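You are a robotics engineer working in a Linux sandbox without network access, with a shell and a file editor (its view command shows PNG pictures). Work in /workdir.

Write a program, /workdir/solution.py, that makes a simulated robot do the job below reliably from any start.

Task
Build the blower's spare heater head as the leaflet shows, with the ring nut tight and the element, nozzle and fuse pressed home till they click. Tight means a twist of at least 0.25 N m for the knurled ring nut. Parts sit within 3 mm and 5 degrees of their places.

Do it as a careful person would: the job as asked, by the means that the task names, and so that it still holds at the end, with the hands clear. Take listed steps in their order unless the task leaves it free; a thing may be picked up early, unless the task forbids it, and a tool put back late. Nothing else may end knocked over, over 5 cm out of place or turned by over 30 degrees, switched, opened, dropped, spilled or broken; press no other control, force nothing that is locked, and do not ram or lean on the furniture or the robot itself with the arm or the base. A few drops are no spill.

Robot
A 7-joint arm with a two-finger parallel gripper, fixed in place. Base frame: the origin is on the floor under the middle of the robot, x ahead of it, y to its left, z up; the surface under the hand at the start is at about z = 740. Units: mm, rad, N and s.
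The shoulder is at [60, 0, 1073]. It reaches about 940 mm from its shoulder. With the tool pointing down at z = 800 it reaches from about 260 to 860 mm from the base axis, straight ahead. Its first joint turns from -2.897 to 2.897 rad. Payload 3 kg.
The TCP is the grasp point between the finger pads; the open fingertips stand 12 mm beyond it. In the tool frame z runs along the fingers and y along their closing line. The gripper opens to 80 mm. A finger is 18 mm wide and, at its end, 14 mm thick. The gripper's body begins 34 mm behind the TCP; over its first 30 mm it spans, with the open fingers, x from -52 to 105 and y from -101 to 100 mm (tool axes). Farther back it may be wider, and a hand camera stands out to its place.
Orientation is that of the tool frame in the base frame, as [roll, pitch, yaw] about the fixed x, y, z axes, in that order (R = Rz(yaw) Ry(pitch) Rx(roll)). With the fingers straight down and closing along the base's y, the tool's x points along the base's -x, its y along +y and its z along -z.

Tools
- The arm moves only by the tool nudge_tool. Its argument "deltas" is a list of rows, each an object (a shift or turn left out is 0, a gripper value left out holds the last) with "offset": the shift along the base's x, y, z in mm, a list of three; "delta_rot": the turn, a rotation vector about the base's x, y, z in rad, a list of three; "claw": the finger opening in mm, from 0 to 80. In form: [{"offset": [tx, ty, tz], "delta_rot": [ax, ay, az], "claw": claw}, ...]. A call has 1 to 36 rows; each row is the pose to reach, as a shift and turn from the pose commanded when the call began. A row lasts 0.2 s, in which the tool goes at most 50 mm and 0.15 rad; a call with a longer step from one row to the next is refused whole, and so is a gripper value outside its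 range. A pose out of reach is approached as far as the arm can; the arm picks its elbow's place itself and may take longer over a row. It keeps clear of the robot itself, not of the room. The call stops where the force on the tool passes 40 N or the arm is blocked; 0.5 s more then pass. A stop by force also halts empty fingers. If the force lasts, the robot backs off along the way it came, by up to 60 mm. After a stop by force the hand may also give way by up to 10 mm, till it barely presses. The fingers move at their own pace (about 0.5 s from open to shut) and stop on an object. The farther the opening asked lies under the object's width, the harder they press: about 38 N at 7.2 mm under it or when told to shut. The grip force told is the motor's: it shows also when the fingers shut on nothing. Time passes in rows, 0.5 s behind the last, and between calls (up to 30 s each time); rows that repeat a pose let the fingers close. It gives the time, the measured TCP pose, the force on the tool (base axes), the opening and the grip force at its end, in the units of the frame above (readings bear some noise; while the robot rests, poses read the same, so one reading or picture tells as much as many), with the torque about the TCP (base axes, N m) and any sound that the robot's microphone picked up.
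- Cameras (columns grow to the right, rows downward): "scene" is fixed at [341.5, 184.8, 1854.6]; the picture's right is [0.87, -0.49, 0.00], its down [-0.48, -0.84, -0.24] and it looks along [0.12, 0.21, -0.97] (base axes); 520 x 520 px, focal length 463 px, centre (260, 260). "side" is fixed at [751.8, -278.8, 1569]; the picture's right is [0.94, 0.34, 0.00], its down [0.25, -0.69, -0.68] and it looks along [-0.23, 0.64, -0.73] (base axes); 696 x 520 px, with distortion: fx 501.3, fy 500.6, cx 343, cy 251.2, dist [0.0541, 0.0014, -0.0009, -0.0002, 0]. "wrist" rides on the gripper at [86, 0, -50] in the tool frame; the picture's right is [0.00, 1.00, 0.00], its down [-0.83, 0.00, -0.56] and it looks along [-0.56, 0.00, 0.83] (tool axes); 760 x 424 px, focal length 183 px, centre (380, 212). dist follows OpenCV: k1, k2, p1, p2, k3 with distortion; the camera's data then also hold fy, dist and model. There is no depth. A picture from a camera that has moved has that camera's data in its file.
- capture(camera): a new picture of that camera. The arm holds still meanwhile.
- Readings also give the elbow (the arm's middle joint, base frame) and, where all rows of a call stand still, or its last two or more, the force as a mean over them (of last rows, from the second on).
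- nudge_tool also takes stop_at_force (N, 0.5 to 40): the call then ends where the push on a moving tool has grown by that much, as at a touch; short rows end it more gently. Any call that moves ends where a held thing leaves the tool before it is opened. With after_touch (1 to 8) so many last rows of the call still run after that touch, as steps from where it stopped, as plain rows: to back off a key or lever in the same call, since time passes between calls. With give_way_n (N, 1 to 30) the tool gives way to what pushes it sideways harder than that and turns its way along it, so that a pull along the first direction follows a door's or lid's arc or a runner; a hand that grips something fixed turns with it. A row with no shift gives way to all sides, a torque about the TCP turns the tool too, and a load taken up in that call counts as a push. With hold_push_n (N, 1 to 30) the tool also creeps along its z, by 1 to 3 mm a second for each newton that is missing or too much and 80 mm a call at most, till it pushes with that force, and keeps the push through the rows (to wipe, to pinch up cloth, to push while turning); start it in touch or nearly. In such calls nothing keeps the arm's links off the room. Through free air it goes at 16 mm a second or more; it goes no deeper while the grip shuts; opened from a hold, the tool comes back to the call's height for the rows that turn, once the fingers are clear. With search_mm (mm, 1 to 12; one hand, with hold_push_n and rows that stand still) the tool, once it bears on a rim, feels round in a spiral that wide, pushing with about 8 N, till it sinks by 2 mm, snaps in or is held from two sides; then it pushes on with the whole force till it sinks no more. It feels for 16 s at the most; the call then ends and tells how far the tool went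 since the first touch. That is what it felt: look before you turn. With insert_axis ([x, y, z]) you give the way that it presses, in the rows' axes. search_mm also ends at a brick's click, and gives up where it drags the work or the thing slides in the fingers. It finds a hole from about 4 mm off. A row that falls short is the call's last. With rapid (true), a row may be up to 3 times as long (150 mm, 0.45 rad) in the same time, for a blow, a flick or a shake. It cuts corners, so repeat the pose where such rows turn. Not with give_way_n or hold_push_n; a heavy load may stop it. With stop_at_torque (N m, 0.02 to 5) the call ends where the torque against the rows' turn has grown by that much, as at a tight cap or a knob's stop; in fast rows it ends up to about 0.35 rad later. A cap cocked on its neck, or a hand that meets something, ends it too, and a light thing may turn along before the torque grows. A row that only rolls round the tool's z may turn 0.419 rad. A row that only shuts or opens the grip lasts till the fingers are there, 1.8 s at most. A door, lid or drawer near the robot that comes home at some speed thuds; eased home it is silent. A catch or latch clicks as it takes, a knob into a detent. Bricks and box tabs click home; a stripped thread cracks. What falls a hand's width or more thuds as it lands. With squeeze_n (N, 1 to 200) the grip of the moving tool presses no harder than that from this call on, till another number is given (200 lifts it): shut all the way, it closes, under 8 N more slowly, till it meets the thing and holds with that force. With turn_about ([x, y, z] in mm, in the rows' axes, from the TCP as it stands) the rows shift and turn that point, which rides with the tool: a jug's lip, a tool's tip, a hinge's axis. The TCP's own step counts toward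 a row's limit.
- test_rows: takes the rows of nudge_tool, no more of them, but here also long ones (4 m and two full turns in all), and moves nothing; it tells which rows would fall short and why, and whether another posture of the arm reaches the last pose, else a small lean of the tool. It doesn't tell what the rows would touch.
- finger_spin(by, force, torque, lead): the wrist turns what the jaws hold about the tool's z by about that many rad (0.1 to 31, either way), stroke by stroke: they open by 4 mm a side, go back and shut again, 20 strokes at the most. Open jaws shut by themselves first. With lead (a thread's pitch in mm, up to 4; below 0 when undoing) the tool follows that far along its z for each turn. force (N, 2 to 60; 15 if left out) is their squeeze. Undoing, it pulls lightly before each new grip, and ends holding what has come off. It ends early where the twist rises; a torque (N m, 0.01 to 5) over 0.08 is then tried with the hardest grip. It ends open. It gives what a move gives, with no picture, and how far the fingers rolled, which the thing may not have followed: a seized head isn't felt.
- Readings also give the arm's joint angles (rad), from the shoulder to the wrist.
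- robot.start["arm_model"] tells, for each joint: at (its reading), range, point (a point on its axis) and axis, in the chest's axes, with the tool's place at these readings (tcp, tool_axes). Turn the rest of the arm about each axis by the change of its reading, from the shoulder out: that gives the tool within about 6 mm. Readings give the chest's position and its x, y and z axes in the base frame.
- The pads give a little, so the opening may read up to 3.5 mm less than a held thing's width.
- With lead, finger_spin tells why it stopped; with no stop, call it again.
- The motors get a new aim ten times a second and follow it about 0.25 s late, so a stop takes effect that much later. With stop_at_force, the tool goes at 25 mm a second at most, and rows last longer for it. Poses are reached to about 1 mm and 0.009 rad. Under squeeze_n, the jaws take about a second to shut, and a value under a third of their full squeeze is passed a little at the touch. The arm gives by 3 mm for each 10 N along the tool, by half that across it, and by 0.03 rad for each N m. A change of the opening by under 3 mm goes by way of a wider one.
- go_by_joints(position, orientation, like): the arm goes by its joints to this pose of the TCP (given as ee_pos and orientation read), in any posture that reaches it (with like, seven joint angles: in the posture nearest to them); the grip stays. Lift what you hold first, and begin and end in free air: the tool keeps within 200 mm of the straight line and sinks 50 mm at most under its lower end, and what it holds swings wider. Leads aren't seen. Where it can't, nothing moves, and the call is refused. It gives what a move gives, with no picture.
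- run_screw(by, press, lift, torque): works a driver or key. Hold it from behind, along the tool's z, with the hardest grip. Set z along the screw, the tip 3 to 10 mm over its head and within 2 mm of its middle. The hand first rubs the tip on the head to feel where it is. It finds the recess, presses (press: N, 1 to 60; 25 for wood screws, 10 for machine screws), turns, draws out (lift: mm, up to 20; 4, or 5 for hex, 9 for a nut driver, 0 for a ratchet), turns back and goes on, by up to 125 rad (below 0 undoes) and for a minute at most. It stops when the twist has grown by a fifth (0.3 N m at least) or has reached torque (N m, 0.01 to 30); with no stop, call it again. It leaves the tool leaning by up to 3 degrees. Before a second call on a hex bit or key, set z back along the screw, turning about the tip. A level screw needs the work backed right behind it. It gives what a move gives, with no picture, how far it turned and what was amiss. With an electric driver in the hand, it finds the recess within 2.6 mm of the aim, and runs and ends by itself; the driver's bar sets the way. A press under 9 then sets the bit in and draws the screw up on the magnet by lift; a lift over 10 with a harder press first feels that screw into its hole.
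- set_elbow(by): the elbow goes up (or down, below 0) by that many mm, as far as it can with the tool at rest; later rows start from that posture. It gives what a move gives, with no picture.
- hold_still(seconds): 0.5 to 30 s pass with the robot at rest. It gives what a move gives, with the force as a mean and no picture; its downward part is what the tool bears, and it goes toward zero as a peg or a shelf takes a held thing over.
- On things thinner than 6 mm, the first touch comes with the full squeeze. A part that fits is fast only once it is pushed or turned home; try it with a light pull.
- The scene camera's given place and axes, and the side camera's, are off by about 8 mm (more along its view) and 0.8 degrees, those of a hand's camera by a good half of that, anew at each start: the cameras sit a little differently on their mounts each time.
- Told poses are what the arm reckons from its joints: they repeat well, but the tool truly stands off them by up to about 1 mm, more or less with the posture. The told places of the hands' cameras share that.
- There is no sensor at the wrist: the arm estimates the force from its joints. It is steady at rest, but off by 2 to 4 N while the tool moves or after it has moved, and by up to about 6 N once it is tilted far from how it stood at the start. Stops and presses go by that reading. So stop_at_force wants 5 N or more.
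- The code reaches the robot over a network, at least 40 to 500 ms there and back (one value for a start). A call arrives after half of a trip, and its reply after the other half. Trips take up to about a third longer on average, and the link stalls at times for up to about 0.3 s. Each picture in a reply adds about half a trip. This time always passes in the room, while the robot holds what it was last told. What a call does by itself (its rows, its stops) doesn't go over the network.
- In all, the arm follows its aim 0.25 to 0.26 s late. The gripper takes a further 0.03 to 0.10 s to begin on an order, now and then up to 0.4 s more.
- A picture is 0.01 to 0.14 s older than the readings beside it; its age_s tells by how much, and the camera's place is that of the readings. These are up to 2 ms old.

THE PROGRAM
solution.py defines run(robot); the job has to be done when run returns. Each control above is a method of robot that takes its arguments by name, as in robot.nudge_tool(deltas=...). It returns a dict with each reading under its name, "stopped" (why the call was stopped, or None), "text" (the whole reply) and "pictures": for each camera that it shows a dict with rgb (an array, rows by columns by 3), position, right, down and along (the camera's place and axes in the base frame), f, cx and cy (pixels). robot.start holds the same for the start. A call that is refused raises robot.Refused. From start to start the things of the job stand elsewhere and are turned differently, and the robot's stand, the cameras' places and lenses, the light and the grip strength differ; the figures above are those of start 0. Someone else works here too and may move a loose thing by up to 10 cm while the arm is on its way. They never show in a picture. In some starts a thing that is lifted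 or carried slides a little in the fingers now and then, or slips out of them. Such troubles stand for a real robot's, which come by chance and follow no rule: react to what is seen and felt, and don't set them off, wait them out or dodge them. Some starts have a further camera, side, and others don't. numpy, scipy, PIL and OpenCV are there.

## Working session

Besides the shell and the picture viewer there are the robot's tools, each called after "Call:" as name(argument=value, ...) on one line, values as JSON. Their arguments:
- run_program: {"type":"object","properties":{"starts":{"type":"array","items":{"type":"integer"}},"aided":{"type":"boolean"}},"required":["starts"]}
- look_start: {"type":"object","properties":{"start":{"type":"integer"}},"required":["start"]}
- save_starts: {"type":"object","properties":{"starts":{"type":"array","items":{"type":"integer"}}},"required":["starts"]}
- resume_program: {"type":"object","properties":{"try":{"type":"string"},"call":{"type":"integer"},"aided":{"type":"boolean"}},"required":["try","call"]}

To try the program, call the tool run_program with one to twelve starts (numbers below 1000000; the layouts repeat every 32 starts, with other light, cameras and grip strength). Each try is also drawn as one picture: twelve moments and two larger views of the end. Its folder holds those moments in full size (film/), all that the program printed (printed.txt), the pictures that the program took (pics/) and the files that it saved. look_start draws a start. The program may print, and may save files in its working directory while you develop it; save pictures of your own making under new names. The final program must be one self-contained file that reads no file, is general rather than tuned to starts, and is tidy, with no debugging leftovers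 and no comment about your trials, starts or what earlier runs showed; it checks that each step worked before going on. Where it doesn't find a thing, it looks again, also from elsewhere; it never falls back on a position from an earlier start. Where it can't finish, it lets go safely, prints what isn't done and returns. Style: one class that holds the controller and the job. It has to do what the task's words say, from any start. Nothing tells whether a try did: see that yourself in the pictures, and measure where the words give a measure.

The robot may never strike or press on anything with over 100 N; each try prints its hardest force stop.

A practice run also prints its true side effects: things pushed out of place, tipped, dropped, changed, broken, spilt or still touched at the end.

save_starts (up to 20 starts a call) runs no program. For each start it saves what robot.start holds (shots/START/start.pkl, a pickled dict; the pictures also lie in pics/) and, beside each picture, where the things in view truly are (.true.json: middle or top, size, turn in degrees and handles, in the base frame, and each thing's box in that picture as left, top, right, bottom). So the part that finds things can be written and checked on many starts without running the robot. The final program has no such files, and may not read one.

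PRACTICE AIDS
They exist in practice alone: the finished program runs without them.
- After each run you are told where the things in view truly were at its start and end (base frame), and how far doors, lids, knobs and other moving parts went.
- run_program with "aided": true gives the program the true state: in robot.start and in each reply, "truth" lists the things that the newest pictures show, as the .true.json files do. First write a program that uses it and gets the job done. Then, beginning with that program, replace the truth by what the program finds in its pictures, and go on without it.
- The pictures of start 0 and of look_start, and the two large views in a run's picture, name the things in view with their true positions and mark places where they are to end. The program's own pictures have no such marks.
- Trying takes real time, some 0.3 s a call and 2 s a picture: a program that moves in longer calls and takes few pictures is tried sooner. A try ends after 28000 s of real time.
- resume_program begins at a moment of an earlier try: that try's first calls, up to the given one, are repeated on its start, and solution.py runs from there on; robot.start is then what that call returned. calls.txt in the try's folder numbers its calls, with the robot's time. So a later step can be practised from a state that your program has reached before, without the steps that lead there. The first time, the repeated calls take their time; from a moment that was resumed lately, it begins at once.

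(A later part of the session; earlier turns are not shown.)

```bash
cd /workdir && grep -A24 '^over' runs/016_start1/printed.txt | cut -c1-150 | head -26; ./lg 022_start1 'nozzle|sink True|heard' 274 300 | cut -c1-200; ./lg 022_start1 'grip|heard|press|insert|confirm' 440 | cut -c1-200
```

```text
over t 491.2 p [563.6 164.3 974.8] err [ 0.  -0.4 -0.2] [-0.001  0.004 -0.003] F [0.3, -0.5, 0.3] T [0.13, -0.02, 0.12] w 44.9 g 33.1
     T nozzle [564.0, 164.0, 980.0] y-27.0 t1 [954.0, 1007.0] | guard [563.0, 165.0, 876.0] y-139.0 t0 [816.0, 937.0]
[563.8 164.4 956.6] [ 0.2 -0.3 -0.4] [1.0, -0.1, 0.2] 44.9 [936.0, 988.0] 1
[563.9 164.9 956. ] [0.3 0.2 1. ] [0.5, 1.0, 1.2] 44.9 [935.0, 987.0] 1
[563.4 165.2 953.7] [-0.2  0.5  0.7] [1.3, 3.3, 1.9] 44.9 [932.0, 985.0] 1
[563.5 165.3 952.3] [-0.1  0.6  1.3] [1.6, 3.2, 2.8] 44.9 [932.0, 984.0] 1
[563.2 165.3 950.7] [-0.4  0.6  1.7] [1.0, 3.1, 2.8] 44.9 [930.0, 983.0] 1
[563.4 165.5 948.4] [-0.2  0.8  1.4] [0.6, 2.7, 3.0] 44.9 [927.0, 980.0] 1
[563.3 165.5 947.4] [-0.3  0.8  2.4] [0.0, 3.1, 4.7] 44.9 [927.0, 979.0] 1
[563.4 165.6 946.8] [-0.2  0.9  3.8] [-1.0, 2.8, 6.9] 44.9 [926.0, 978.0] 1
[563.3 165.6 945.9] [-0.3  0.9  4.9] [-1.8, 2.8, 9.2] 44.9 [925.0, 978.0] 1
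[563.4 165.4 943.2] [-0.2  0.7  4.2] [-1.9, 2.8, 9.0] 44.9 [922.0, 975.0] 1
   >> ['heard: snap']
[563.3 165.3 941.7] [-0.3  0.6  4.7] [-1.8, 2.1, 10.0] 44.9 [921.0, 973.0] 0
down t 506.3 p [563.3 165.3 941.6] err [-0.3  0.6  6.1] [ 0.006 -0.    -0.003] F [-3.1, 1.7, 13.2] T [0.17, 0.02, 0.31] w 44.9 g 32.6
     T nozzle [563.0, 165.0, 947.0] y-27.0 t0 [921.0, 973.0] | guard [563.0, 165.0, 876.0] y-139.0 t0 [816.0, 937.0]
pull t 508.1 p [563.3 165.3 941.7] err [ 0.   0.  -1.9] [ 0.001  0.002 -0.005] F [1.0, 0.5, -4.5] T [0.16, -0.08, 0.28] w 44.9 g 33.2
     T nozzle [563.0, 165.0, 947.0] y-27.0 t1 [921.0, 973.0] | guard [563.0, 165.0, 876.0] y-139.0 t0 [816.0, 937.0]
open t 510.2 p [563.3 165.4 941.8] err [0.  0.1 0.1] [0.001 0.002 0.004] F [0.3, 0.4, 0.5] T [0.04, -0.04, 0.23] w 69.9 g 0.1
     T nozzle [563.0, 165.0, 947.0] y-27.0 t1 [921.0, 973.0] | guard [563.0, 165.0, 876.0] y-139.0 t0 [816.0, 937.0] | housing [549.0, 155.0, 778.0] y
   >> ['the forearm leant on something, up to 28 N', 'stopped in row 4: the arm was blocked (forearm on something outside); the commanded pose is now 
   >> ['the forearm leant on something, up to 13 N']
   >> ['the forearm leant on something, up to 45 N', 'hardest press of base, trunk or arm so far: 45 N', 'stopped in row 3: the arm was blocked (forea
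   >> ['the forearm leant on something, up to 11 N', 'hardest press of base, trunk or arm so far: 45 N']
gripped t 521.9 p [480.5  18.8 833.9] err [6.5 0.8 0. ] [ 0.006 -0.012 -0.004] F [0.0, -1.8, 3.0] T [0.44, -0.3, -0.04] w 0.0 g 26.0
 279 570.0 inspect nozzle [469.2 -295.3 765.8] y-3.0 t0.0 sup 0.64 Tnozzle [469 -295 766] y-73 t0 [740 792]
 282 574.7 confirm True nozzle [468.7 -295.5 765.9] y-3.0 t0.0 d[-0.5 -0.22 0.02] sup 0.61/86 Tnozzle [469 -295 766] y-73 t0 [740 792]
 288 585.0 measure_grip True w46.1 [0.09 -0. 20.94] ax-0.06 -> [0.2 -0. 20.94] ax-0.11 near 0.58/31 best 0.64 n8 nozzle [468.4 -295. 825.7] y-3.0 t0.2 Tnozzle [469 -295 826] y-73 t1 [800 852]
 288 585.0 take nozzle True w46.1 q[0.14 0.46 -0.7 2.34 0.63 0.52 -1.28]
 291 591.6 measure_grip True w46.1 [0.2 -0. 20.94] ax-0.11 -> [0.28 -0. 20.94] ax-0.15 near 0.63/31 best 0.65 n8 nozzle [562.7 165. 994.6] y2.3 t0.2 Tnozzle [563 165 995] y-68 t1 [969 1022]
 293 595.7 sink True to 207.2 foot [1.07 -0.46 206.86] off [0.19 -0.17] lag [0.3 -0.3 -0.2] F[0.6 1. 0.8] c1
 294 597.5 sink True to 202.9 foot [0.87 -0.46 202.96] off [-0.01 -0.17] lag [0.1 -0.4 -0.1] F[1.2 0.3 0.8] c1
 295 599.4 sink True to 199.0 foot [1.38 -0.38 199.06] off [0.5 -0.1] lag [0.6 -0.3 0.] F[0.9 0.2 0.6] c1
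 296 601.3 sink True to 195.1 foot [0.78 -0.18 195.06] off [-0.1 0.1] lag [0.2 -0.1 0.] F[1. -0.6 0.5] c1
 299 606.0 sink True to 190.5 foot [0.28 -0.68 191.66] off [-0.6 -0.4] lag [-0.4 -0.7 1.3] F[0.4 -0.2 3.3] c1
 300 607.8 sink True to 187.7 foot [0.56 -0.19 187.36] off [-0.32 0.1] lag [-0.4 -0.4 1.] F[-0.5 -2.4 3.5] c1
 >> 468 858.2 ['heard: snap']
 470 860.3 press True z 940.6 foot [2.54 -0.2 178.82] c2
 474 865.0 confirm True housing [548.5 155.7 777.5] y-178.7 t0.0 d[0.45 -0.28 0.02] sup 0.57/132 Thousing [549 155 778] y-179 t0 [740 816]
 474 865.0 confirm True nozzle [563.4 165.4 946.6] y-178.7 t0.0 d[0.13 -0.64 0.15] sup 0.67/86 Tnozzle [564 165 947] y-59 t0 [921 973]
 474 865.0 insert nozzle True c2
 483 882.0 confirm True fuse [473.8 17.3 758.6] y1.5 t0.0 d[-0.22 -0.06 -0.] sup 0.62/40 Tfuse [474 18 760] y-76 t0 [740 780]
 489 891.9 measure_grip True w15.1 [-28.65 0. 24.11] ax49.56 -> [-28.75 -0. 23.96] ax49.62 near 0.57/13 best 0.59 n8 fuse [473.6 18. 818.] y1.5 t0.1 Tfuse [474 18 820] y-77 t0 [800 840]
 492 901.9 measure_grip True w15.1 [-28.75 -0. 23.96] ax49.62 -> [-28.5 0. 24.25] ax49.42 near 0.67/14 best 0.71 n8 fuse [502.6 164.7 837.9] y1.4 t0.2 Tfuse [503 165 839] y-77 t0 [819 860]
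 492 901.9 confirm None housing [548.5 155.7 777.5] y-178.7 t0.0 d[0. 0. 0.] sup 0.60/56 Thousing [549 155 778] y-179 t0 [740 816]
 501 926.6 measure_grip True w15.1 [-28.5 0. 24.25] ax49.42 -> [-28.38 0. 24.38] ax49.30 near 0.69/14 best 0.73 n8 fuse [501.9 164.9 837.8] y-13.3 t0.1 Tfuse [502 165 840] y-92 t0 [820 860]
 501 926.6 confirm None housing [547.9 156.4 777.9] y-178.4 t0.0 d[0. 0. 0.] sup 0.58/59 Thousing [549 155 778] y-179 t0 [740 816]
 510 953.5 measure_grip True w15.1 [-28.38 0. 24.38] ax49.30 -> [-28.35 -0. 24.41] ax49.23 near 0.70/14 best 0.71 n8 fuse [501.7 164.8 838.2] y-13.4 t0.2 Tfuse [502 165 840] y-92 t0 [820 860]
 510 953.5 confirm None housing [547.7 156.2 778.2] y-178.2 t0.0 d[0. 0. 0.] sup 0.55/58 Thousing [549 155 778] y-179 t0 [740 816]
 519 982.7 measure_grip True w15.1 [-28.35 -0. 24.41] ax49.23 -> [-28.36 0. 24.37] ax49.19 near 0.72/14 best 0.73 n8 fuse [501.3 165.3 838.6] y-13.4 t0.2 Tfuse [501 165 841] y-92 t0 [820 861]
 519 982.7 confirm None housing [547.5 156.3 778.3] y-178.2 t0.0 d[0. 0. 0.] sup 0.54/58 Thousing [549 155 778] y-179 t0 [740 816]
 528 1010.5 measure_grip True w15.1 [-28.36 0. 24.37] ax49.19 -> [-28.28 0. 24.51] ax49.13 near 0.71/14 best 0.73 n8 fuse [501. 164.9 838.3] y-13.2 t0.3 Tfuse [501 165 841] y-92 t1 [820 861]
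 528 1010.5 confirm None housing [547.4 156.4 778.4] y-178.1 t0.0 d[0. 0. 0.] sup 0.52/57 Thousing [549 155 778] y-179 t0 [740 816]
 534 1027.0 insert fuse False c2
 537 1037.1 measure_grip True w15.1 [-28.28 0. 24.51] ax49.13 -> [-28.19 0.01 24.64] ax49.08 near 0.68/14 best 0.69 n8 fuse [501.4 164.8 837.7] y-13.5 t0.1 Tfuse [502 165 840] y-92 t0 [820 860]
 537 1037.1 confirm None housing [547.5 156.5 778.2] y-178.3 t0.0 d[0. 0. 0.] sup 0.56/57 Thousing [549 155 778] y-179 t0 [740 816]
 546 1063.8 measure_grip True w15.1 [-28.19 0.01 24.64] ax49.08 -> [-28.12 0.01 24.75] ax49.04 near 0.69/14 best 0.70 n8 fuse [500.9 165.4 838.] y-13.5 t0.3 Tfuse [501 165 840] y-92 t1 [820 861]
 546 1063.8 confirm None housing [547.4 156.6 778.2] y-178.4 t0.0 d[0. 0. 0.] sup 0.58/59 Thousing [549 155 778] y-179 t0 [740 816]
 555 1089.1 measure_grip True w15.1 [-28.12 0.01 24.75] ax49.04 -> [-28.11 0.01 24.76] ax49.03 near 0.70/14 best 0.71 n8 fuse [500.9 165.6 838.6] y-13.3 t0.2 Tfuse [501 166 841] y-92 t0 [821 861]
 555 1089.1 confirm None housing [547.3 156.6 778.3] y-178.2 t0.0 d[0. 0. 0.] sup 0.53/59 Thousing [549 155 778] y-179 t0 [740 816]
 564 1114.7 measure_grip True w15.1 [-28.11 0.01 24.76] ax49.03 -> [-28.09 0.01 24.8] ax49.01 near 0.70/14 best 0.70 n8 fuse [502.8 166. 838.7] y-14.2 t0.2 Tfuse [502 166 840] y-93 t1 [820 860]
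 564 1114.7 confirm None housing [548.5 156.9 778.2] y-179.0 t0.0 d[0. 0. 0.] sup 0.62/58 Thousing [549 155 778] y-179 t0 [740 816]
 573 1143.0 measure_grip True w15.1 [-28.09 0.01 24.8] ax49.01 -> [-28.05 0.01 24.86] ax48.99 near 0.69/14 best 0.70 n8 fuse [502.2 166.2 838.8] y-13.8 t0.1 Tfuse [503 166 841] y-93 t1 [821 861]
 573 1143.0 confirm True housing [547.3 156.5 778.4] y-178.9 t0.0 d[-1.01 -0.38 -0.13] sup 0.57/60 Thousing [549 155 778] y-179 t0 [740 816]
 >> 587 1163.4 ['heard: snap']
 589 1165.5 press True z 805.8 foot [-0.14 -0.5 27.92] c3
 593 1170.0 confirm True housing [547.2 156.2 778.3] y-179.0 t0.0 d[-0.1 -0.35 -0.12] sup 0.55/93 Thousing [549 155 778] y-179 t0 [740 816]
 593 1170.0 confirm True fuse [500.3 165.3 790.6] y-179.0 t0.0 d[-0.71 -0.02 -0.] sup 0.59/29 Tfuse [502 165 791] y-92 t0 [771 811]
 593 1170.0 insert fuse True c3
```

View /workdir/runs/022_start21/film.png

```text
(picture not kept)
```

```bash
cd /workdir && ls -la . src dev && wc -l src/* dev/hooks.py dev/trace.py && cat src/a_geom.py src/b1_model.py
```

```text
.:
total 144
drwxr-xr-x 10 agent agent  4096 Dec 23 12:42 .
drwxr-xr-x 22 root  root   4096 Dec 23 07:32 ..
drwxr-xr-x  2 agent agent  4096 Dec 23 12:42 __pycache__
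drwxr-xr-x  2 agent agent  4096 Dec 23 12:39 dev
-rw-r--r--  1 agent agent   565 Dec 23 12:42 ed.py
-rwxr-xr-x  1 agent agent   743 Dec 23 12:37 lg
-rw-r--r--  1 agent agent   132 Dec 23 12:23 mk.sh
-rw-r--r--  1 agent agent   596 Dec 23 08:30 mont.py
drwxr-xr-x  2 agent agent  4096 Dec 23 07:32 pics
drwxr-xr-x 48 agent agent  4096 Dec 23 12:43 runs
drwxr-xr-x 34 agent agent  4096 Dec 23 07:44 shots
-rw-r--r--  1 agent agent 82369 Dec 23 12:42 solution.py
drwxr-xr-x  2 agent agent  4096 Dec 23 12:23 src
drwxr-xr-x  3 agent agent  4096 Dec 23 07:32 start0
-rw-r--r--  1 agent agent   874 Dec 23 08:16 tl.py
drwxr-xr-x  2 agent agent  4096 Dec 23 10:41 v

dev:
total 444
drwxr-xr-x  2 agent agent  4096 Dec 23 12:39 .
drwxr-xr-x 10 agent agent  4096 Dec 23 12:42 ..
-rw-r--r--  1 agent agent 75274 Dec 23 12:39 all.py
-rw-r--r--  1 agent agent  3241 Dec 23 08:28 base.py
-rw-r--r--  1 agent agent  3934 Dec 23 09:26 base2.py
-rw-r--r--  1 agent agent   278 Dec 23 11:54 cache_0.pkl
-rw-r--r--  1 agent agent   278 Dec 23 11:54 cache_1.pkl
-rw-r--r--  1 agent agent   278 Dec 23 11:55 cache_10.pkl
-rw-r--r--  1 agent agent   278 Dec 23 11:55 cache_11.pkl
-rw-r--r--  1 agent agent   278 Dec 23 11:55 cache_12.pkl
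-rw-r--r--  1 agent agent   278 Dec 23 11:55 cache_13.pkl
-rw-r--r--  1 agent agent   278 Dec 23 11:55 cache_14.pkl
-rw-r--r--  1 agent agent   278 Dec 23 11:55 cache_15.pkl
-rw-r--r--  1 agent agent   278 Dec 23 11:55 cache_16.pkl
-rw-r--r--  1 agent agent   278 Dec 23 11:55 cache_17.pkl
-rw-r--r--  1 agent agent   278 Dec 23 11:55 cache_18.pkl
-rw-r--r--  1 agent agent   278 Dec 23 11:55 cache_19.pkl
-rw-r--r--  1 agent agent   278 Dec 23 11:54 cache_2.pkl
-rw-r--r--  1 agent agent   278 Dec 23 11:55 cache_20.pkl
-rw-r--r--  1 agent agent   278 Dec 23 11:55 cache_21.pkl
-rw-r--r--  1 agent agent   278 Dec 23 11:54 cache_3.pkl
-rw-r--r--  1 agent agent   278 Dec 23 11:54 cache_4.pkl
-rw-r--r--  1 agent agent   278 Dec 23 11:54 cache_5.pkl
-rw-r--r--  1 agent agent   278 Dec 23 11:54 cache_6.pkl
-rw-r--r--  1 agent agent   278 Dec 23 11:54 cache_7.pkl
-rw-r--r--  1 agent agent   278 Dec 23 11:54 cache_8.pkl
-rw-r--r--  1 agent agent   278 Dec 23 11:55 cache_9.pkl
-rw-r--r--  1 agent agent  3656 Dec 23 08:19 cal.py
-rw-r--r--  1 agent agent   770 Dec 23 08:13 e1.py
-rw-r--r--  1 agent agent  1995 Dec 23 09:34 e10.py
-rw-r--r--  1 agent agent  1790 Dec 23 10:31 e11.py
-rw-r--r--  1 agent agent  1588 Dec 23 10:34 e12.py
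-rw-r--r--  1 agent agent   587 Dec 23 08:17 e2.py
-rw-r--r--  1 agent agent  1192 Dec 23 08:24 e3.py
-rw-r--r--  1 agent agent  1425 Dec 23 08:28 e4.py
-rw-r--r--  1 agent agent  1820 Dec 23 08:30 e5.py
-rw-r--r--  1 agent agent   662 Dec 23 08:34 e6.py
-rw-r--r--  1 agent agent  1426 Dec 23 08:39 e7.py
-rw-r--r--  1 agent agent  1284 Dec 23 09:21 e8.py
-rw-r--r--  1 agent agent  1255 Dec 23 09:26 e9.py
-rw-r--r--  1 agent agent  1607 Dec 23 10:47 fake.py
-rw-r--r--  1 agent agent  1368 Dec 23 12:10 hooks.py
-rw-r--r--  1 agent agent  7111 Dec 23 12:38 lib.py
-rw-r--r--  1 agent agent  1129 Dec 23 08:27 m1.py
-rw-r--r--  1 agent agent   570 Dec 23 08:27 m2.py
-rw-r--r--  1 agent agent  1072 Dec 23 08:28 m3.py
-rw-r--r--  1 agent agent  2066 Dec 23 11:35 mounts.pkl
-rw-r--r--  1 agent agent   182 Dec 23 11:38 s1.py
-rw-r--r--  1 agent agent  1842 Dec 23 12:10 s2.py
-rw-r--r--  1 agent agent  2561 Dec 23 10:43 t1.py
-rw-r--r--  1 agent agent   684 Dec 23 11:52 t10.py
-rw-r--r--  1 agent agent  1720 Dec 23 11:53 t11.py
-rw-r--r--  1 agent agent   548 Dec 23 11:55 t12.py
-rw-r--r--  1 agent agent   893 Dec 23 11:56 t13.py
-rw-r--r--  1 agent agent  1300 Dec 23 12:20 t14.py
-rw-r--r--  1 agent agent  1026 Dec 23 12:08 t15.py
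-rw-r--r--  1 agent agent   971 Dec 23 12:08 t16.py
-rw-r--r--  1 agent agent   272 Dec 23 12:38 t17.py
-rw-r--r--  1 agent agent  1198 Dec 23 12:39 t18.py
-rw-r--r--  1 agent agent  1536 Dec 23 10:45 t2.py
-rw-r--r--  1 agent agent  1583 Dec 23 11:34 t3.py
-rw-r--r--  1 agent agent   357 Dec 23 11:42 t4.py
-rw-r--r--  1 agent agent  1609 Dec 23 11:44 t5.py
-rw-r--r--  1 agent agent   884 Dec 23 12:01 t6.py
-rw-r--r--  1 agent agent   528 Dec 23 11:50 t7.py
-rw-r--r--  1 agent agent  1568 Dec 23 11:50 t8.py
-rw-r--r--  1 agent agent   328 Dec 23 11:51 t9.py
-rw-r--r--  1 agent agent  2597 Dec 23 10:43 tables.pkl
-rw-r--r--  1 agent agent  3810 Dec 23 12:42 trace.py
-rw-r--r--  1 agent agent  2324 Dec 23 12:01 world_0.pkl
-rw-r--r--  1 agent agent  2324 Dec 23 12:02 world_1.pkl
-rw-r--r--  1 agent agent  2324 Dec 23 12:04 world_10.pkl
-rw-r--r--  1 agent agent  2324 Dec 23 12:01 world_11.pkl
-rw-r--r--  1 agent agent  2324 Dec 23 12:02 world_12.pkl
-rw-r--r--  1 agent agent  2324 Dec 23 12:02 world_13.pkl
-rw-r--r--  1 agent agent  2324 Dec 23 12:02 world_14.pkl
-rw-r--r--  1 agent agent  2324 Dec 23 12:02 world_15.pkl
-rw-r--r--  1 agent agent  2324 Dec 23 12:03 world_16.pkl
-rw-r--r--  1 agent agent  2324 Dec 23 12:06 world_17.pkl
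-rw-r--r--  1 agent agent  2324 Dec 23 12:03 world_18.pkl
-rw-r--r--  1 agent agent  2324 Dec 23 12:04 world_19.pkl
-rw-r--r--  1 agent agent  2324 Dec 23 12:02 world_2.pkl
-rw-r--r--  1 agent agent  2324 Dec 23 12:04 world_20.pkl
-rw-r--r--  1 agent agent  2324 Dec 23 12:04 world_21.pkl
-rw-r--r--  1 agent agent  2324 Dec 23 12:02 world_3.pkl
-rw-r--r--  1 agent agent  2324 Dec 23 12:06 world_4.pkl
-rw-r--r--  1 agent agent  2324 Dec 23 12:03 world_5.pkl
-rw-r--r--  1 agent agent  2324 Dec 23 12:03 world_6.pkl
-rw-r--r--  1 agent agent  2324 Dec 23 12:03 world_7.pkl
-rw-r--r--  1 agent agent  2324 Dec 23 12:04 world_8.pkl
-rw-r--r--  1 agent agent  2324 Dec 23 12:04 world_9.pkl
-rw-r--r--  1 agent agent   184 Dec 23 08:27 x007.npy

src:
total 100
drwxr-xr-x  2 agent agent  4096 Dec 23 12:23 .
drwxr-xr-x 10 agent agent  4096 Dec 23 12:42 ..
-rw-r--r--  1 agent agent  3957 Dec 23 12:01 a_geom.py
-rw-r--r--  1 agent agent 13283 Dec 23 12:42 b1_model.py
-rw-r--r--  1 agent agent  6495 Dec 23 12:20 b2_arm.py
-rw-r--r--  1 agent agent  6670 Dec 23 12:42 c_table.py
-rw-r--r--  1 agent agent  8618 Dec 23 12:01 d_find.py
-rw-r--r--  1 agent agent 14962 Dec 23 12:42 f_control.py
-rw-r--r--  1 agent agent  6849 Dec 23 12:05 g_look.py
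-rw-r--r--  1 agent agent  5387 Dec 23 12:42 h_job.py
-rw-r--r--  1 agent agent 10970 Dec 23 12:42 i_work.py
  113 src/a_geom.py
  267 src/b1_model.py
  139 src/b2_arm.py
  133 src/c_table.py
  160 src/d_find.py
  281 src/f_control.py
  123 src/g_look.py
   91 src/h_job.py
  234 src/i_work.py
   26 dev/hooks.py
   58 dev/trace.py
 1625 total
"""Builds the blower's spare heater head: element, sleeve, disc, guard, ring nut, nozzle, fuse.

Lengths are in mm and angles in rad, in the robot's base frame unless said otherwise.
"""
import functools
import itertools
from types import SimpleNamespace as Record

import cv2
import numpy as np
from scipy import ndimage
from scipy.optimize import least_squares
from scipy.spatial.transform import Rotation

UP = np.array([0.0, 0.0, 1.0])
TOOL_DOWN = np.diag([-1.0, 1.0, -1.0])
TABLE_Z = 740.0
TABLE_HALF = np.array([400.0, 600.0])
SEEN = 0.33                                 # the least support of an outline that is really there


# ---------------------------------------------------------------- geometry

def unit(v):
    return v / np.maximum(np.linalg.norm(v, axis=-1, keepdims=True), 1e-9)


def rot(vector):
    return Rotation.from_rotvec(vector).as_matrix()


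def rot_vector(R):
    return Rotation.from_matrix(R).as_rotvec()


def rot_z(angle):
    return rot(np.multiply.outer(angle, UP))


def wrap(angle, period=2 * np.pi):
    return (angle + period / 2) % period - period / 2


def heading(angle):
    return np.stack([np.cos(angle), np.sin(angle), np.zeros_like(angle)], -1)


def at_height(point, z):
    return np.array([point[0], point[1], z], float)


def swing(a, b):
    """The shortest turn that takes direction a to direction b, as a rotation vector."""
    axis = np.cross(a, b)
    return unit(axis) * np.arctan2(np.linalg.norm(axis), np.dot(a, b))


def tool_axes(side, lean=0.0):
    """Hand leaning toward the compass angle `side`, camera on top (below if lean < 0)."""
    return rot_z(side) @ rot([0.0, lean, 0.0]) @ TOOL_DOWN


def grid(*axes):
    return np.stack(np.meshgrid(*axes, indexing="ij"), -1).reshape(-1, len(axes))


# ---------------------------------------------------------------- pictures

def make_view(picture):
    """A pinhole view with log colours; o and A are the camera's place and axes."""
    K = np.array([[picture["f"], 0, picture["cx"] - 0.5],
                  [0, picture.get("fy", picture["f"]), picture["cy"] - 0.5], [0, 0, 1.0]])
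    rgb = np.ascontiguousarray(picture["rgb"]).astype(np.float32)
    if picture.get("dist") is not None:
        rgb = cv2.undistort(rgb, K, np.array(picture["dist"], float))
    A = Rotation.from_matrix(np.stack([picture[k] for k in ("right", "down", "along")], 1))
    return Record(log=np.log(rgb + 8), soft=cv2.GaussianBlur(rgb, (0, 0), 0.6), K=K, A=A.as_matrix(),
                  o=np.array(picture["position"], float), free=(rgb.max(2) > 0).astype(np.float32), maps={})


def project(view, points):
    h = (points - view.o) @ (view.A @ view.K.T)
    return h[..., :2] / np.maximum(h[..., 2:], 1e-3)


def rays(view, pixels):
    pixels = np.asarray(pixels, float)
    return np.concatenate([pixels, np.ones_like(pixels[..., :1])], -1) @ np.linalg.inv(view.K).T @ view.A.T


def onto_level(view, pixels, z):
    d = rays(view, pixels)
    return view.o + d * (z - view.o[2]) / d[..., 2:]


def sample(image, pixels):
    """Bilinear samples of an image at an array of pixel places (0 outside)."""
    flat = np.clip(pixels.reshape(-1, 2), -9, 9999).astype(np.float32)
    padded = np.pad(flat, ((0, -len(flat) % 512 + 512), (0, 0))).reshape(-1, 512, 2)
    values = cv2.remap(image, padded, None, cv2.INTER_LINEAR)
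    return values.reshape((-1,) + image.shape[2:])[:len(flat)].reshape(pixels.shape[:-1] + image.shape[2:])


def tones(log):
    """Brightness, redness and blueness of log colours."""
    r, g, b = np.moveaxis(log, -1, 0)
    return np.stack([(r + g + b) / 3, r - g, b - g], -1)


def plan_points(centre, yaw, half, cell, z=TABLE_Z):
    """A level grid of points round `centre`; the first index runs along the heading `yaw`."""
    a, b = (np.arange(-(h // cell), h // cell + 1) * cell for h in np.broadcast_to(half, 2))
    return at_height(centre, z) + a[:, None, None] * heading(yaw) + b[None, :, None] * heading(yaw + np.pi / 2)


# ---------------------------------------------------------------- poses and solids

def pose(p, R=np.eye(3)):
    return Record(p=np.asarray(p, float), R=np.asarray(R, float))


def compose(a, b):
    return pose(a.p + a.R @ b.p, a.R @ b.R)


def inverse(a):
    return pose(-a.R.T @ a.p, a.R.T)


def between(a, b, t):
    return pose(a.p + t * (b.p - a.p), rot(t * rot_vector(b.R @ a.R.T)) @ a.R)


def lifted(frame, by):
    return pose(frame.p + by * UP, frame.R)


def turned(frame, angle):
    return pose(frame.p, frame.R @ rot_z(angle))


def gap(a, b):
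    """How far two poses are apart, a radian counting as 100 mm."""
    return np.linalg.norm(a.p - b.p) + 100 * np.linalg.norm(rot_vector(a.R @ b.R.T))


def yaw_of(frame):
    return np.arctan2(frame.R[1, 0], frame.R[0, 0])


def tilt_of(frame):
    return np.arccos(np.clip(frame.R[2, 2], -1, 1))


def block(centre, half, turn=(0, 0, 0), round=False):
    """A box, or a cylinder along its own z."""
    return Record(p=np.array(centre, float), R=rot(turn), half=np.array(half, float), round=round)


def column(foot, radius, z0, z1):
    return block(at_height(foot, (z0 + z1) / 2), [radius, radius, (z1 - z0) / 2], round=True)


def placed(frame, solids):
    return [Record(p=frame.p + frame.R @ s.p, R=frame.R @ s.R, half=s.half, round=s.round) for s in solids]


def distance(solid, points):
    d = np.abs((points - solid.p) @ solid.R)
    if solid.round:
        d = np.stack([np.hypot(d[..., 0], d[..., 1]), d[..., 2]], -1) - solid.half[1:]
    else:
        d = d - solid.half
    return np.sqrt((np.maximum(d, 0) ** 2).sum(-1)) + np.minimum(d.max(-1), 0)


def clearance(solids, points, radii=0.0, cap=40.0):
    """For each set of points (first index) the least distance to the solids, up to `cap`."""
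    least = np.full(len(points), cap)
    middle = (points.max(1) + points.min(1)) / 2
    reach = (np.linalg.norm(points - middle[:, None], axis=2) + radii).max(1)
    for solid in solids:
        near = np.flatnonzero(distance(solid, middle) - reach < least)
        if len(near):
            least[near] = np.minimum(least[near], (distance(solid, points[near]) - radii).min(1))
    return least


def hidden(solids, eye, points, margin):
    """Which points the solids, grown by `margin`, hide from the eye."""
    behind = np.zeros(len(points), bool)
    for solid in solids:
        a, d, half = (eye - solid.p) @ solid.R, (points - eye) @ solid.R + 1e-9, solid.half + margin
        enter, leave = np.sort([(-half - a) / d, (half - a) / d], axis=0)
        enter, leave = np.maximum(enter.max(1), 0), np.minimum(leave.min(1), 1)
        if solid.round:
            square, along = (d[:, :2] ** 2).sum(1), d[:, :2] @ a[:2]
            root = np.sqrt(np.maximum(along ** 2 - square * (a[:2] @ a[:2] - half[0] ** 2), 0))
            enter, leave = np.maximum(enter, (-along - root) / square), np.minimum(leave, (root - along) / square)
        behind |= enter < leave
    return behind


# ---------------------------------------------------------------- the things and their shapes

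def ring(radius, z, count=8, centre=(0, 0)):
    return at_height(centre, z) + radius * heading((np.arange(count) + 0.5) * 2 * np.pi / count)


def rod(z0, z1, count=6):
    return np.linspace(z0, z1, count)[:, None] * UP


def circle(radius, z, centre=(0, 0)):
    """An edge as rows of a point and its tangent."""
    points = ring(radius, z, int(np.clip(2.2 * radius, 10, 44)), centre)
    return np.hstack([points, unit(np.cross(UP, points - at_height(centre, z)))])


def segment(a, b, count):
    return np.hstack([np.linspace(a, b, count), np.tile(unit(b - a), (count, 1))])


def rectangle(half, z, count, centre=(0, 0)):
    corners = at_height(centre, z) + np.array([(-1, -1, 0), (1, -1, 0), (1, 1, 0), (-1, 1, 0)]) * [*half, 0]
    return np.vstack([segment(a + 0.07 * (b - a), b + 0.07 * (a - b), count)
                      for a, b in zip(corners, np.roll(corners, -1, 0))])


def shape(solids, edges, probes, **more):
    """A thing: its solids, its crisp edges, and (colour, weight, points) that tell it from the rest."""
    return Record(**{**dict(solids=solids, inner=solids, edges=np.vstack(edges), probes=probes, walls=[],
                            core=np.array([solids[0].p]), postures=[]), **more})


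def round_part(profile, rims, probes, lying=None, bore=0.0):
    """A part given by its outer (radius, height) profile from the foot up and its visible rims."""
    profile = np.array(profile, float)
    radius, length = profile.max(0)
    walls = [(a, b) for a, b in zip(profile, profile[1:]) if b[1] > a[1]]
    outer, inner = [], []
    for a, b in walls:
        steps = np.linspace(a, b, 2 + int(abs(a[0] - b[0]) // 4))
        for (r0, z0), (r1, z1) in zip(steps, steps[1:]):
            outer.append(column((0, 0), max(r0, r1), z0, z1))
            inner.append(column((0, 0), min(r0, r1), z0, z1))
    postures = [(np.eye(3), 0.0, probes)]
    if lying:
        postures += [(rot_z(yaw) @ rot([0, np.pi / 2, 0]), radius, lying) for yaw in np.arange(24) * np.pi / 12]
    skin = [ring(r, z, 12) for a, b in walls for r, z in np.linspace(a, b, 2 + int((b[1] - a[1]) // 15))]
    pieces = [np.vstack(skin)]
    if bore:
        hoops = np.stack([ring(r, z, 16) for r in (bore, radius) for z in (0, length)], 1)
        pieces = np.hstack([hoops, np.roll(hoops, 1, 0)])
    return shape(outer, [circle(*rim) for rim in rims], probes, inner=inner, walls=walls, postures=postures, pieces=pieces,
                 radius=radius, length=length, core=rod(0.3 * length, 0.8 * length, 3), skin=np.vstack(skin))


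def turning(thing):
    thing.postures = [(rot_z(yaw), 0.0, thing.probes) for yaw in np.arange(72) * np.pi / 36]
    return thing


def flanks(offset, z0, z1):
    return np.vstack([rod(z0, z1, 4) + [0, side * offset, 0] for side in (-1, 1)])


def board(fixtures, edges):
    tops = np.array([solid.p + solid.half * [0.6, 0, 1] * [side, 1, 1] for solid in fixtures for side in (-1, 1)])
    return turning(shape([block([0, 0, 4.5], [100, 90, 4.5])] + fixtures, [rectangle((100, 90), 9, 14)] + edges,
                         [("green", 0.8, rectangle((90, 80), 9, 5)[:, :3]), ("tan", 0.3, tops),
                          ("green", -0.8, rectangle((110, 100), 9, 5)[:, :3])]))


def leaflet():
    """The leaning sheet and the space behind it, from the middle of its lower edge; x points back."""
    slope = rot([0, 0.48 - np.pi / 2, 0])
    margin = grid((8, 24, 70, 130), (-200, -30, 30, 200), [0.0]) @ slope.T
    beside = np.vstack([grid([-14], np.linspace(-195, 195, 10), [0.0]), grid((5, 20, 35), (-224, 224), [0.0])])
    return turning(shape([block(slope @ [148, 0, -30], [149, 211, 30], [0, 0.48 - np.pi / 2, 0]),
                          block([140, 0, 100], [52, 211, 100])],
                         [np.kron(np.eye(2), slope).dot(rectangle((148, 210), 0, 20, (148, 0)).T).T],
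                         [("pale", 1.0, margin), ("pale", -1.0, beside)]))


def housing():
    bolts = grid((-61, 61), (-51, 51), [15.0])
    plate = np.array([(45, 30, 12), (20, 50, 12), (-60, 25, 12), (-62, -25, 12), (65, -33, 12), (68, 15, 12)])
    thing = turning(shape(
        [block([0, 0, 6], [75, 65, 6]), column(TOWER, 31, 12, 55), column(TOWER, 24.4, 55, 76),
         column(HOLDER, 12.7, 12, 45.5), block([25, -10, 26], [12, 5, 14]),
         block([-15, 30, 34], [16, 16, 29], [np.pi / 2, 0, 0], round=True)],
        [rectangle((75, 65), 12, 12), rectangle((35, 6.5), 12, 5, (0, -55)), circle(24.45, 76, TOWER),
         circle(17, 74.6, TOWER), circle(12.8, 45.5, HOLDER), circle(8.1, 44, HOLDER)]
        + [circle(4.3, 15.5, bolt) for bolt in bolts],
        [("light", 0.5, ring(21.5, 76, 10, TOWER)), ("light", -0.6, plate), ("light", 0.3, bolts),
         ("tan", 0.4, grid((-28, -10, 10, 28), [-55], [12.0]))]))
    thing.inner = [s for s in thing.solids[:2] + thing.solids[4:]] + [column(TOWER, 24.4, 55, 74), column(HOLDER, 12.7, 12, 43.5)]
    return thing


TOWER = np.array([-15.0, -10.0, 0.0])       # places on the housing, from the middle of its foot
HOLDER = np.array([46.0, -10.0, 0.0])
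SHAPES = {
    "leaflet": leaflet(),
    "element board": board([block([50, 45, 17], [25, 25, 8]), column((50, 45), 17, 25, 35),
                            column((-50, 45), 13, 9, 29)], [circle(13, 29, (-50, 45))]),
    "guard board": board([block([-50, -45, 17], [19, 19, 8]), column((-50, 45), 16.5, 9, 31)],
                         [circle(16.5, 31, (-50, 45)), rectangle((19, 19), 25, 4, (-50, -45))]),
    "housing": housing(),
    "sleeve": round_part(
        [(16.6, 0), (16.6, 91)], [(16.6, 0), (16.6, 91), (13.4, 91), (13.4, 0)],
        [("amber", 0.7, rod(10, 60)), ("amber", 0.6, ring(15, 90)), ("amber", -0.5, ring(27, 91))],
        [("amber", 1.0, rod(5, 86)), ("amber", -1.0, flanks(25, 10, 80))]),
    "nozzle": round_part(
        [(22.3, 0), (23, 20), (10.5, 45), (10.5, 52)], [(22.3, 0), (10.5, 52), (8.7, 52)],
        [("copper", 0.7, ring(17, 26)), ("copper", 0.4, ring(9, 50)), ("copper", -0.7, ring(33, 12))],
        [("copper", 0.5, rod(5, 47)), ("copper", 0.5, flanks(16, 4, 18)), ("copper", -1.0, flanks(22, 42, 54))]),
    "fuse": round_part(
        [(7, 0), (7, 10.5), (8, 10.5), (8, 40)], [(7, 0), (8, 10.5), (8, 40)],
        [("blue", 1.0, rod(20, 40)), ("blue", -0.6, ring(16, 40))],
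        [("blue", 1.0, rod(14, 37)), ("tan", 0.3, rod(2, 6, 2)), ("blue", -1.0, flanks(15, 10, 40))]),
    "guard": round_part(
        [(24.5, 0), (24.5, 4), (21.8, 4), (21.8, 105.3), (19.4, 105.3), (19.4, 121)],
        [(24.5, 0), (24.5, 4), (21.7, 105.3), (19.3, 120.8), (17.2, 120.9)],
        [("light", 1.0, ring(19, 121, 12)), ("light", -1.0, ring(10, 121))],
        [("light", 1.2, np.vstack([rod(5, 116), flanks(10, 10, 110)])), ("light", -1.2, flanks(29, 10, 110))]),
    "element": round_part(
        [(8, 0), (8, 9.7), (12.55, 9.7), (12.55, 98), (10.6, 101.6), (2.9, 101.6), (2.9, 115), (1.5, 118)],
        [(12.55, 9.7), (10.6, 101.6), (2.9, 101.6), (1.5, 117.7)],
        [("pale", 0.7, ring(7, 102, 6)), ("pale", 0.4, rod(50, 95)), ("pale", -1.0, ring(22, 102))],
        [("pale", 0.8, rod(14, 98)), ("pale", -1.2, flanks(21, 15, 95))]),
    "disc": round_part(
        [(16, 0), (16, 11)], [(15.9, 0.2), (16, 11), (3.3, 10.9)],
        [("pale", 1.3, np.vstack([ring(14, 11), ring(5, 11, 4)])), ("pale", -1.3, ring(24, 10))]),
    "nut": round_part(
        [(28.5, 0), (28.5, 20.6)], [(28.4, 0), (28.2, 20.3), (22.3, 20.3)],
        [("light", -2.0, ring(26, 18, 12)), ("light", 1.4, ring(39, 12, 12)), ("light", 0.6, ring(6, 6, 4))],
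        bore=22.0),
}
NUT_REST = 70.0                             # the height at which the nut lies on the thread's start
ELEMENT_STAND = pose([50, 45, 11])          # where the element stands on its board


def fitting(on, place, catches, width, grips, click=0.0, ease=0.0, release=None):
    """How a part goes on: onto what, its foot's final place on the housing, the heights at which it may catch
    on the way down, its width, and its grips as (lean in degrees, height of the TCP, its distance from the axis).

    `click` is the push that clicks it home. A part that slides on by itself is held slackly below `ease` and let
    go at `release`, so that the stiff arm can't lever the element out of its socket.
    """
    return Record(on=on, seat=pose(place), catches=catches, mouth=catches[0], width=width, click=click, ease=ease,
                  release=release or place[2],
                  grips=[(np.radians(lean), height, out * np.sign(lean)) for lean, height, out in grips])


def long_grips(height):
    return [(lean, height, 0) for lean in (0, 20, -20, 35, -35, -50, -65)] + [
        (lean, height - 4, out) for lean in (70, -80, 90) for out in (0, 4)]


FITTINGS = {                                # in the leaflet's order
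    "element": fitting("housing", TOWER + 54 * UP, (76, 64), 25.6, long_grips(90)[:1] + long_grips(93)[1:], click=14.0),
    "sleeve": fitting("element", TOWER + 64 * UP, (172,), 33, long_grips(68), ease=167, release=115),
    "disc": fitting("element", TOWER + 156 * UP, (172,), 32,
                    [(0, 13.5, 0), (20, 16, -3), (-20, 16, -3), (35, 16.5, -1), (-35, 16.5, -1)], release=169.5),
    "guard": fitting("sleeve", TOWER + 76 * UP, (172, 152), 44, long_grips(94)[:1] + long_grips(97)[1:],
                     ease=145, release=80),
    "nut": fitting("guard", TOWER + 64 * UP, (197, 180, 164), 57, [(50, 18, 3), (50, 22, 3), (42, 18, 3), (42, 22, 2)]),
    "nozzle": fitting("guard", TOWER + 181 * UP, (197,), 46,
                      [(0, 21, 0), (20, 22, 0), (-20, 22, 0), (35, 20, 0), (-35, 20, 0), (70, 15, 0), (90, 14, 0)],
                      click=18.0),
    "fuse": fitting("housing", HOLDER + 30.3 * UP, (46, 36), 16,
                    [(50, 37, 0), (60, 37, 0), (-35, 37, 0), (-45, 37, 0), (40, 37, 0), (-45, 36, 8.5), (-55, 36, 8.5),
                     (70, 36, 8), (74, 43, 3)], click=8.0),
}
NUT_HOLDS = [pose([out, 0, height], tool_axes(0.0, np.radians(lean)))       # the hand on the seated nut
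             for lean, height, out in ((76, 19, 5), (73, 24, 7), (80, 14, 5))]
TURNS = np.arange(24) * np.pi / 12
PECKS = np.vstack([np.zeros((2, 3)), ring(0.7, 0, 4), ring(1.3, 0, 7), ring(2.0, 0, 9)])
```

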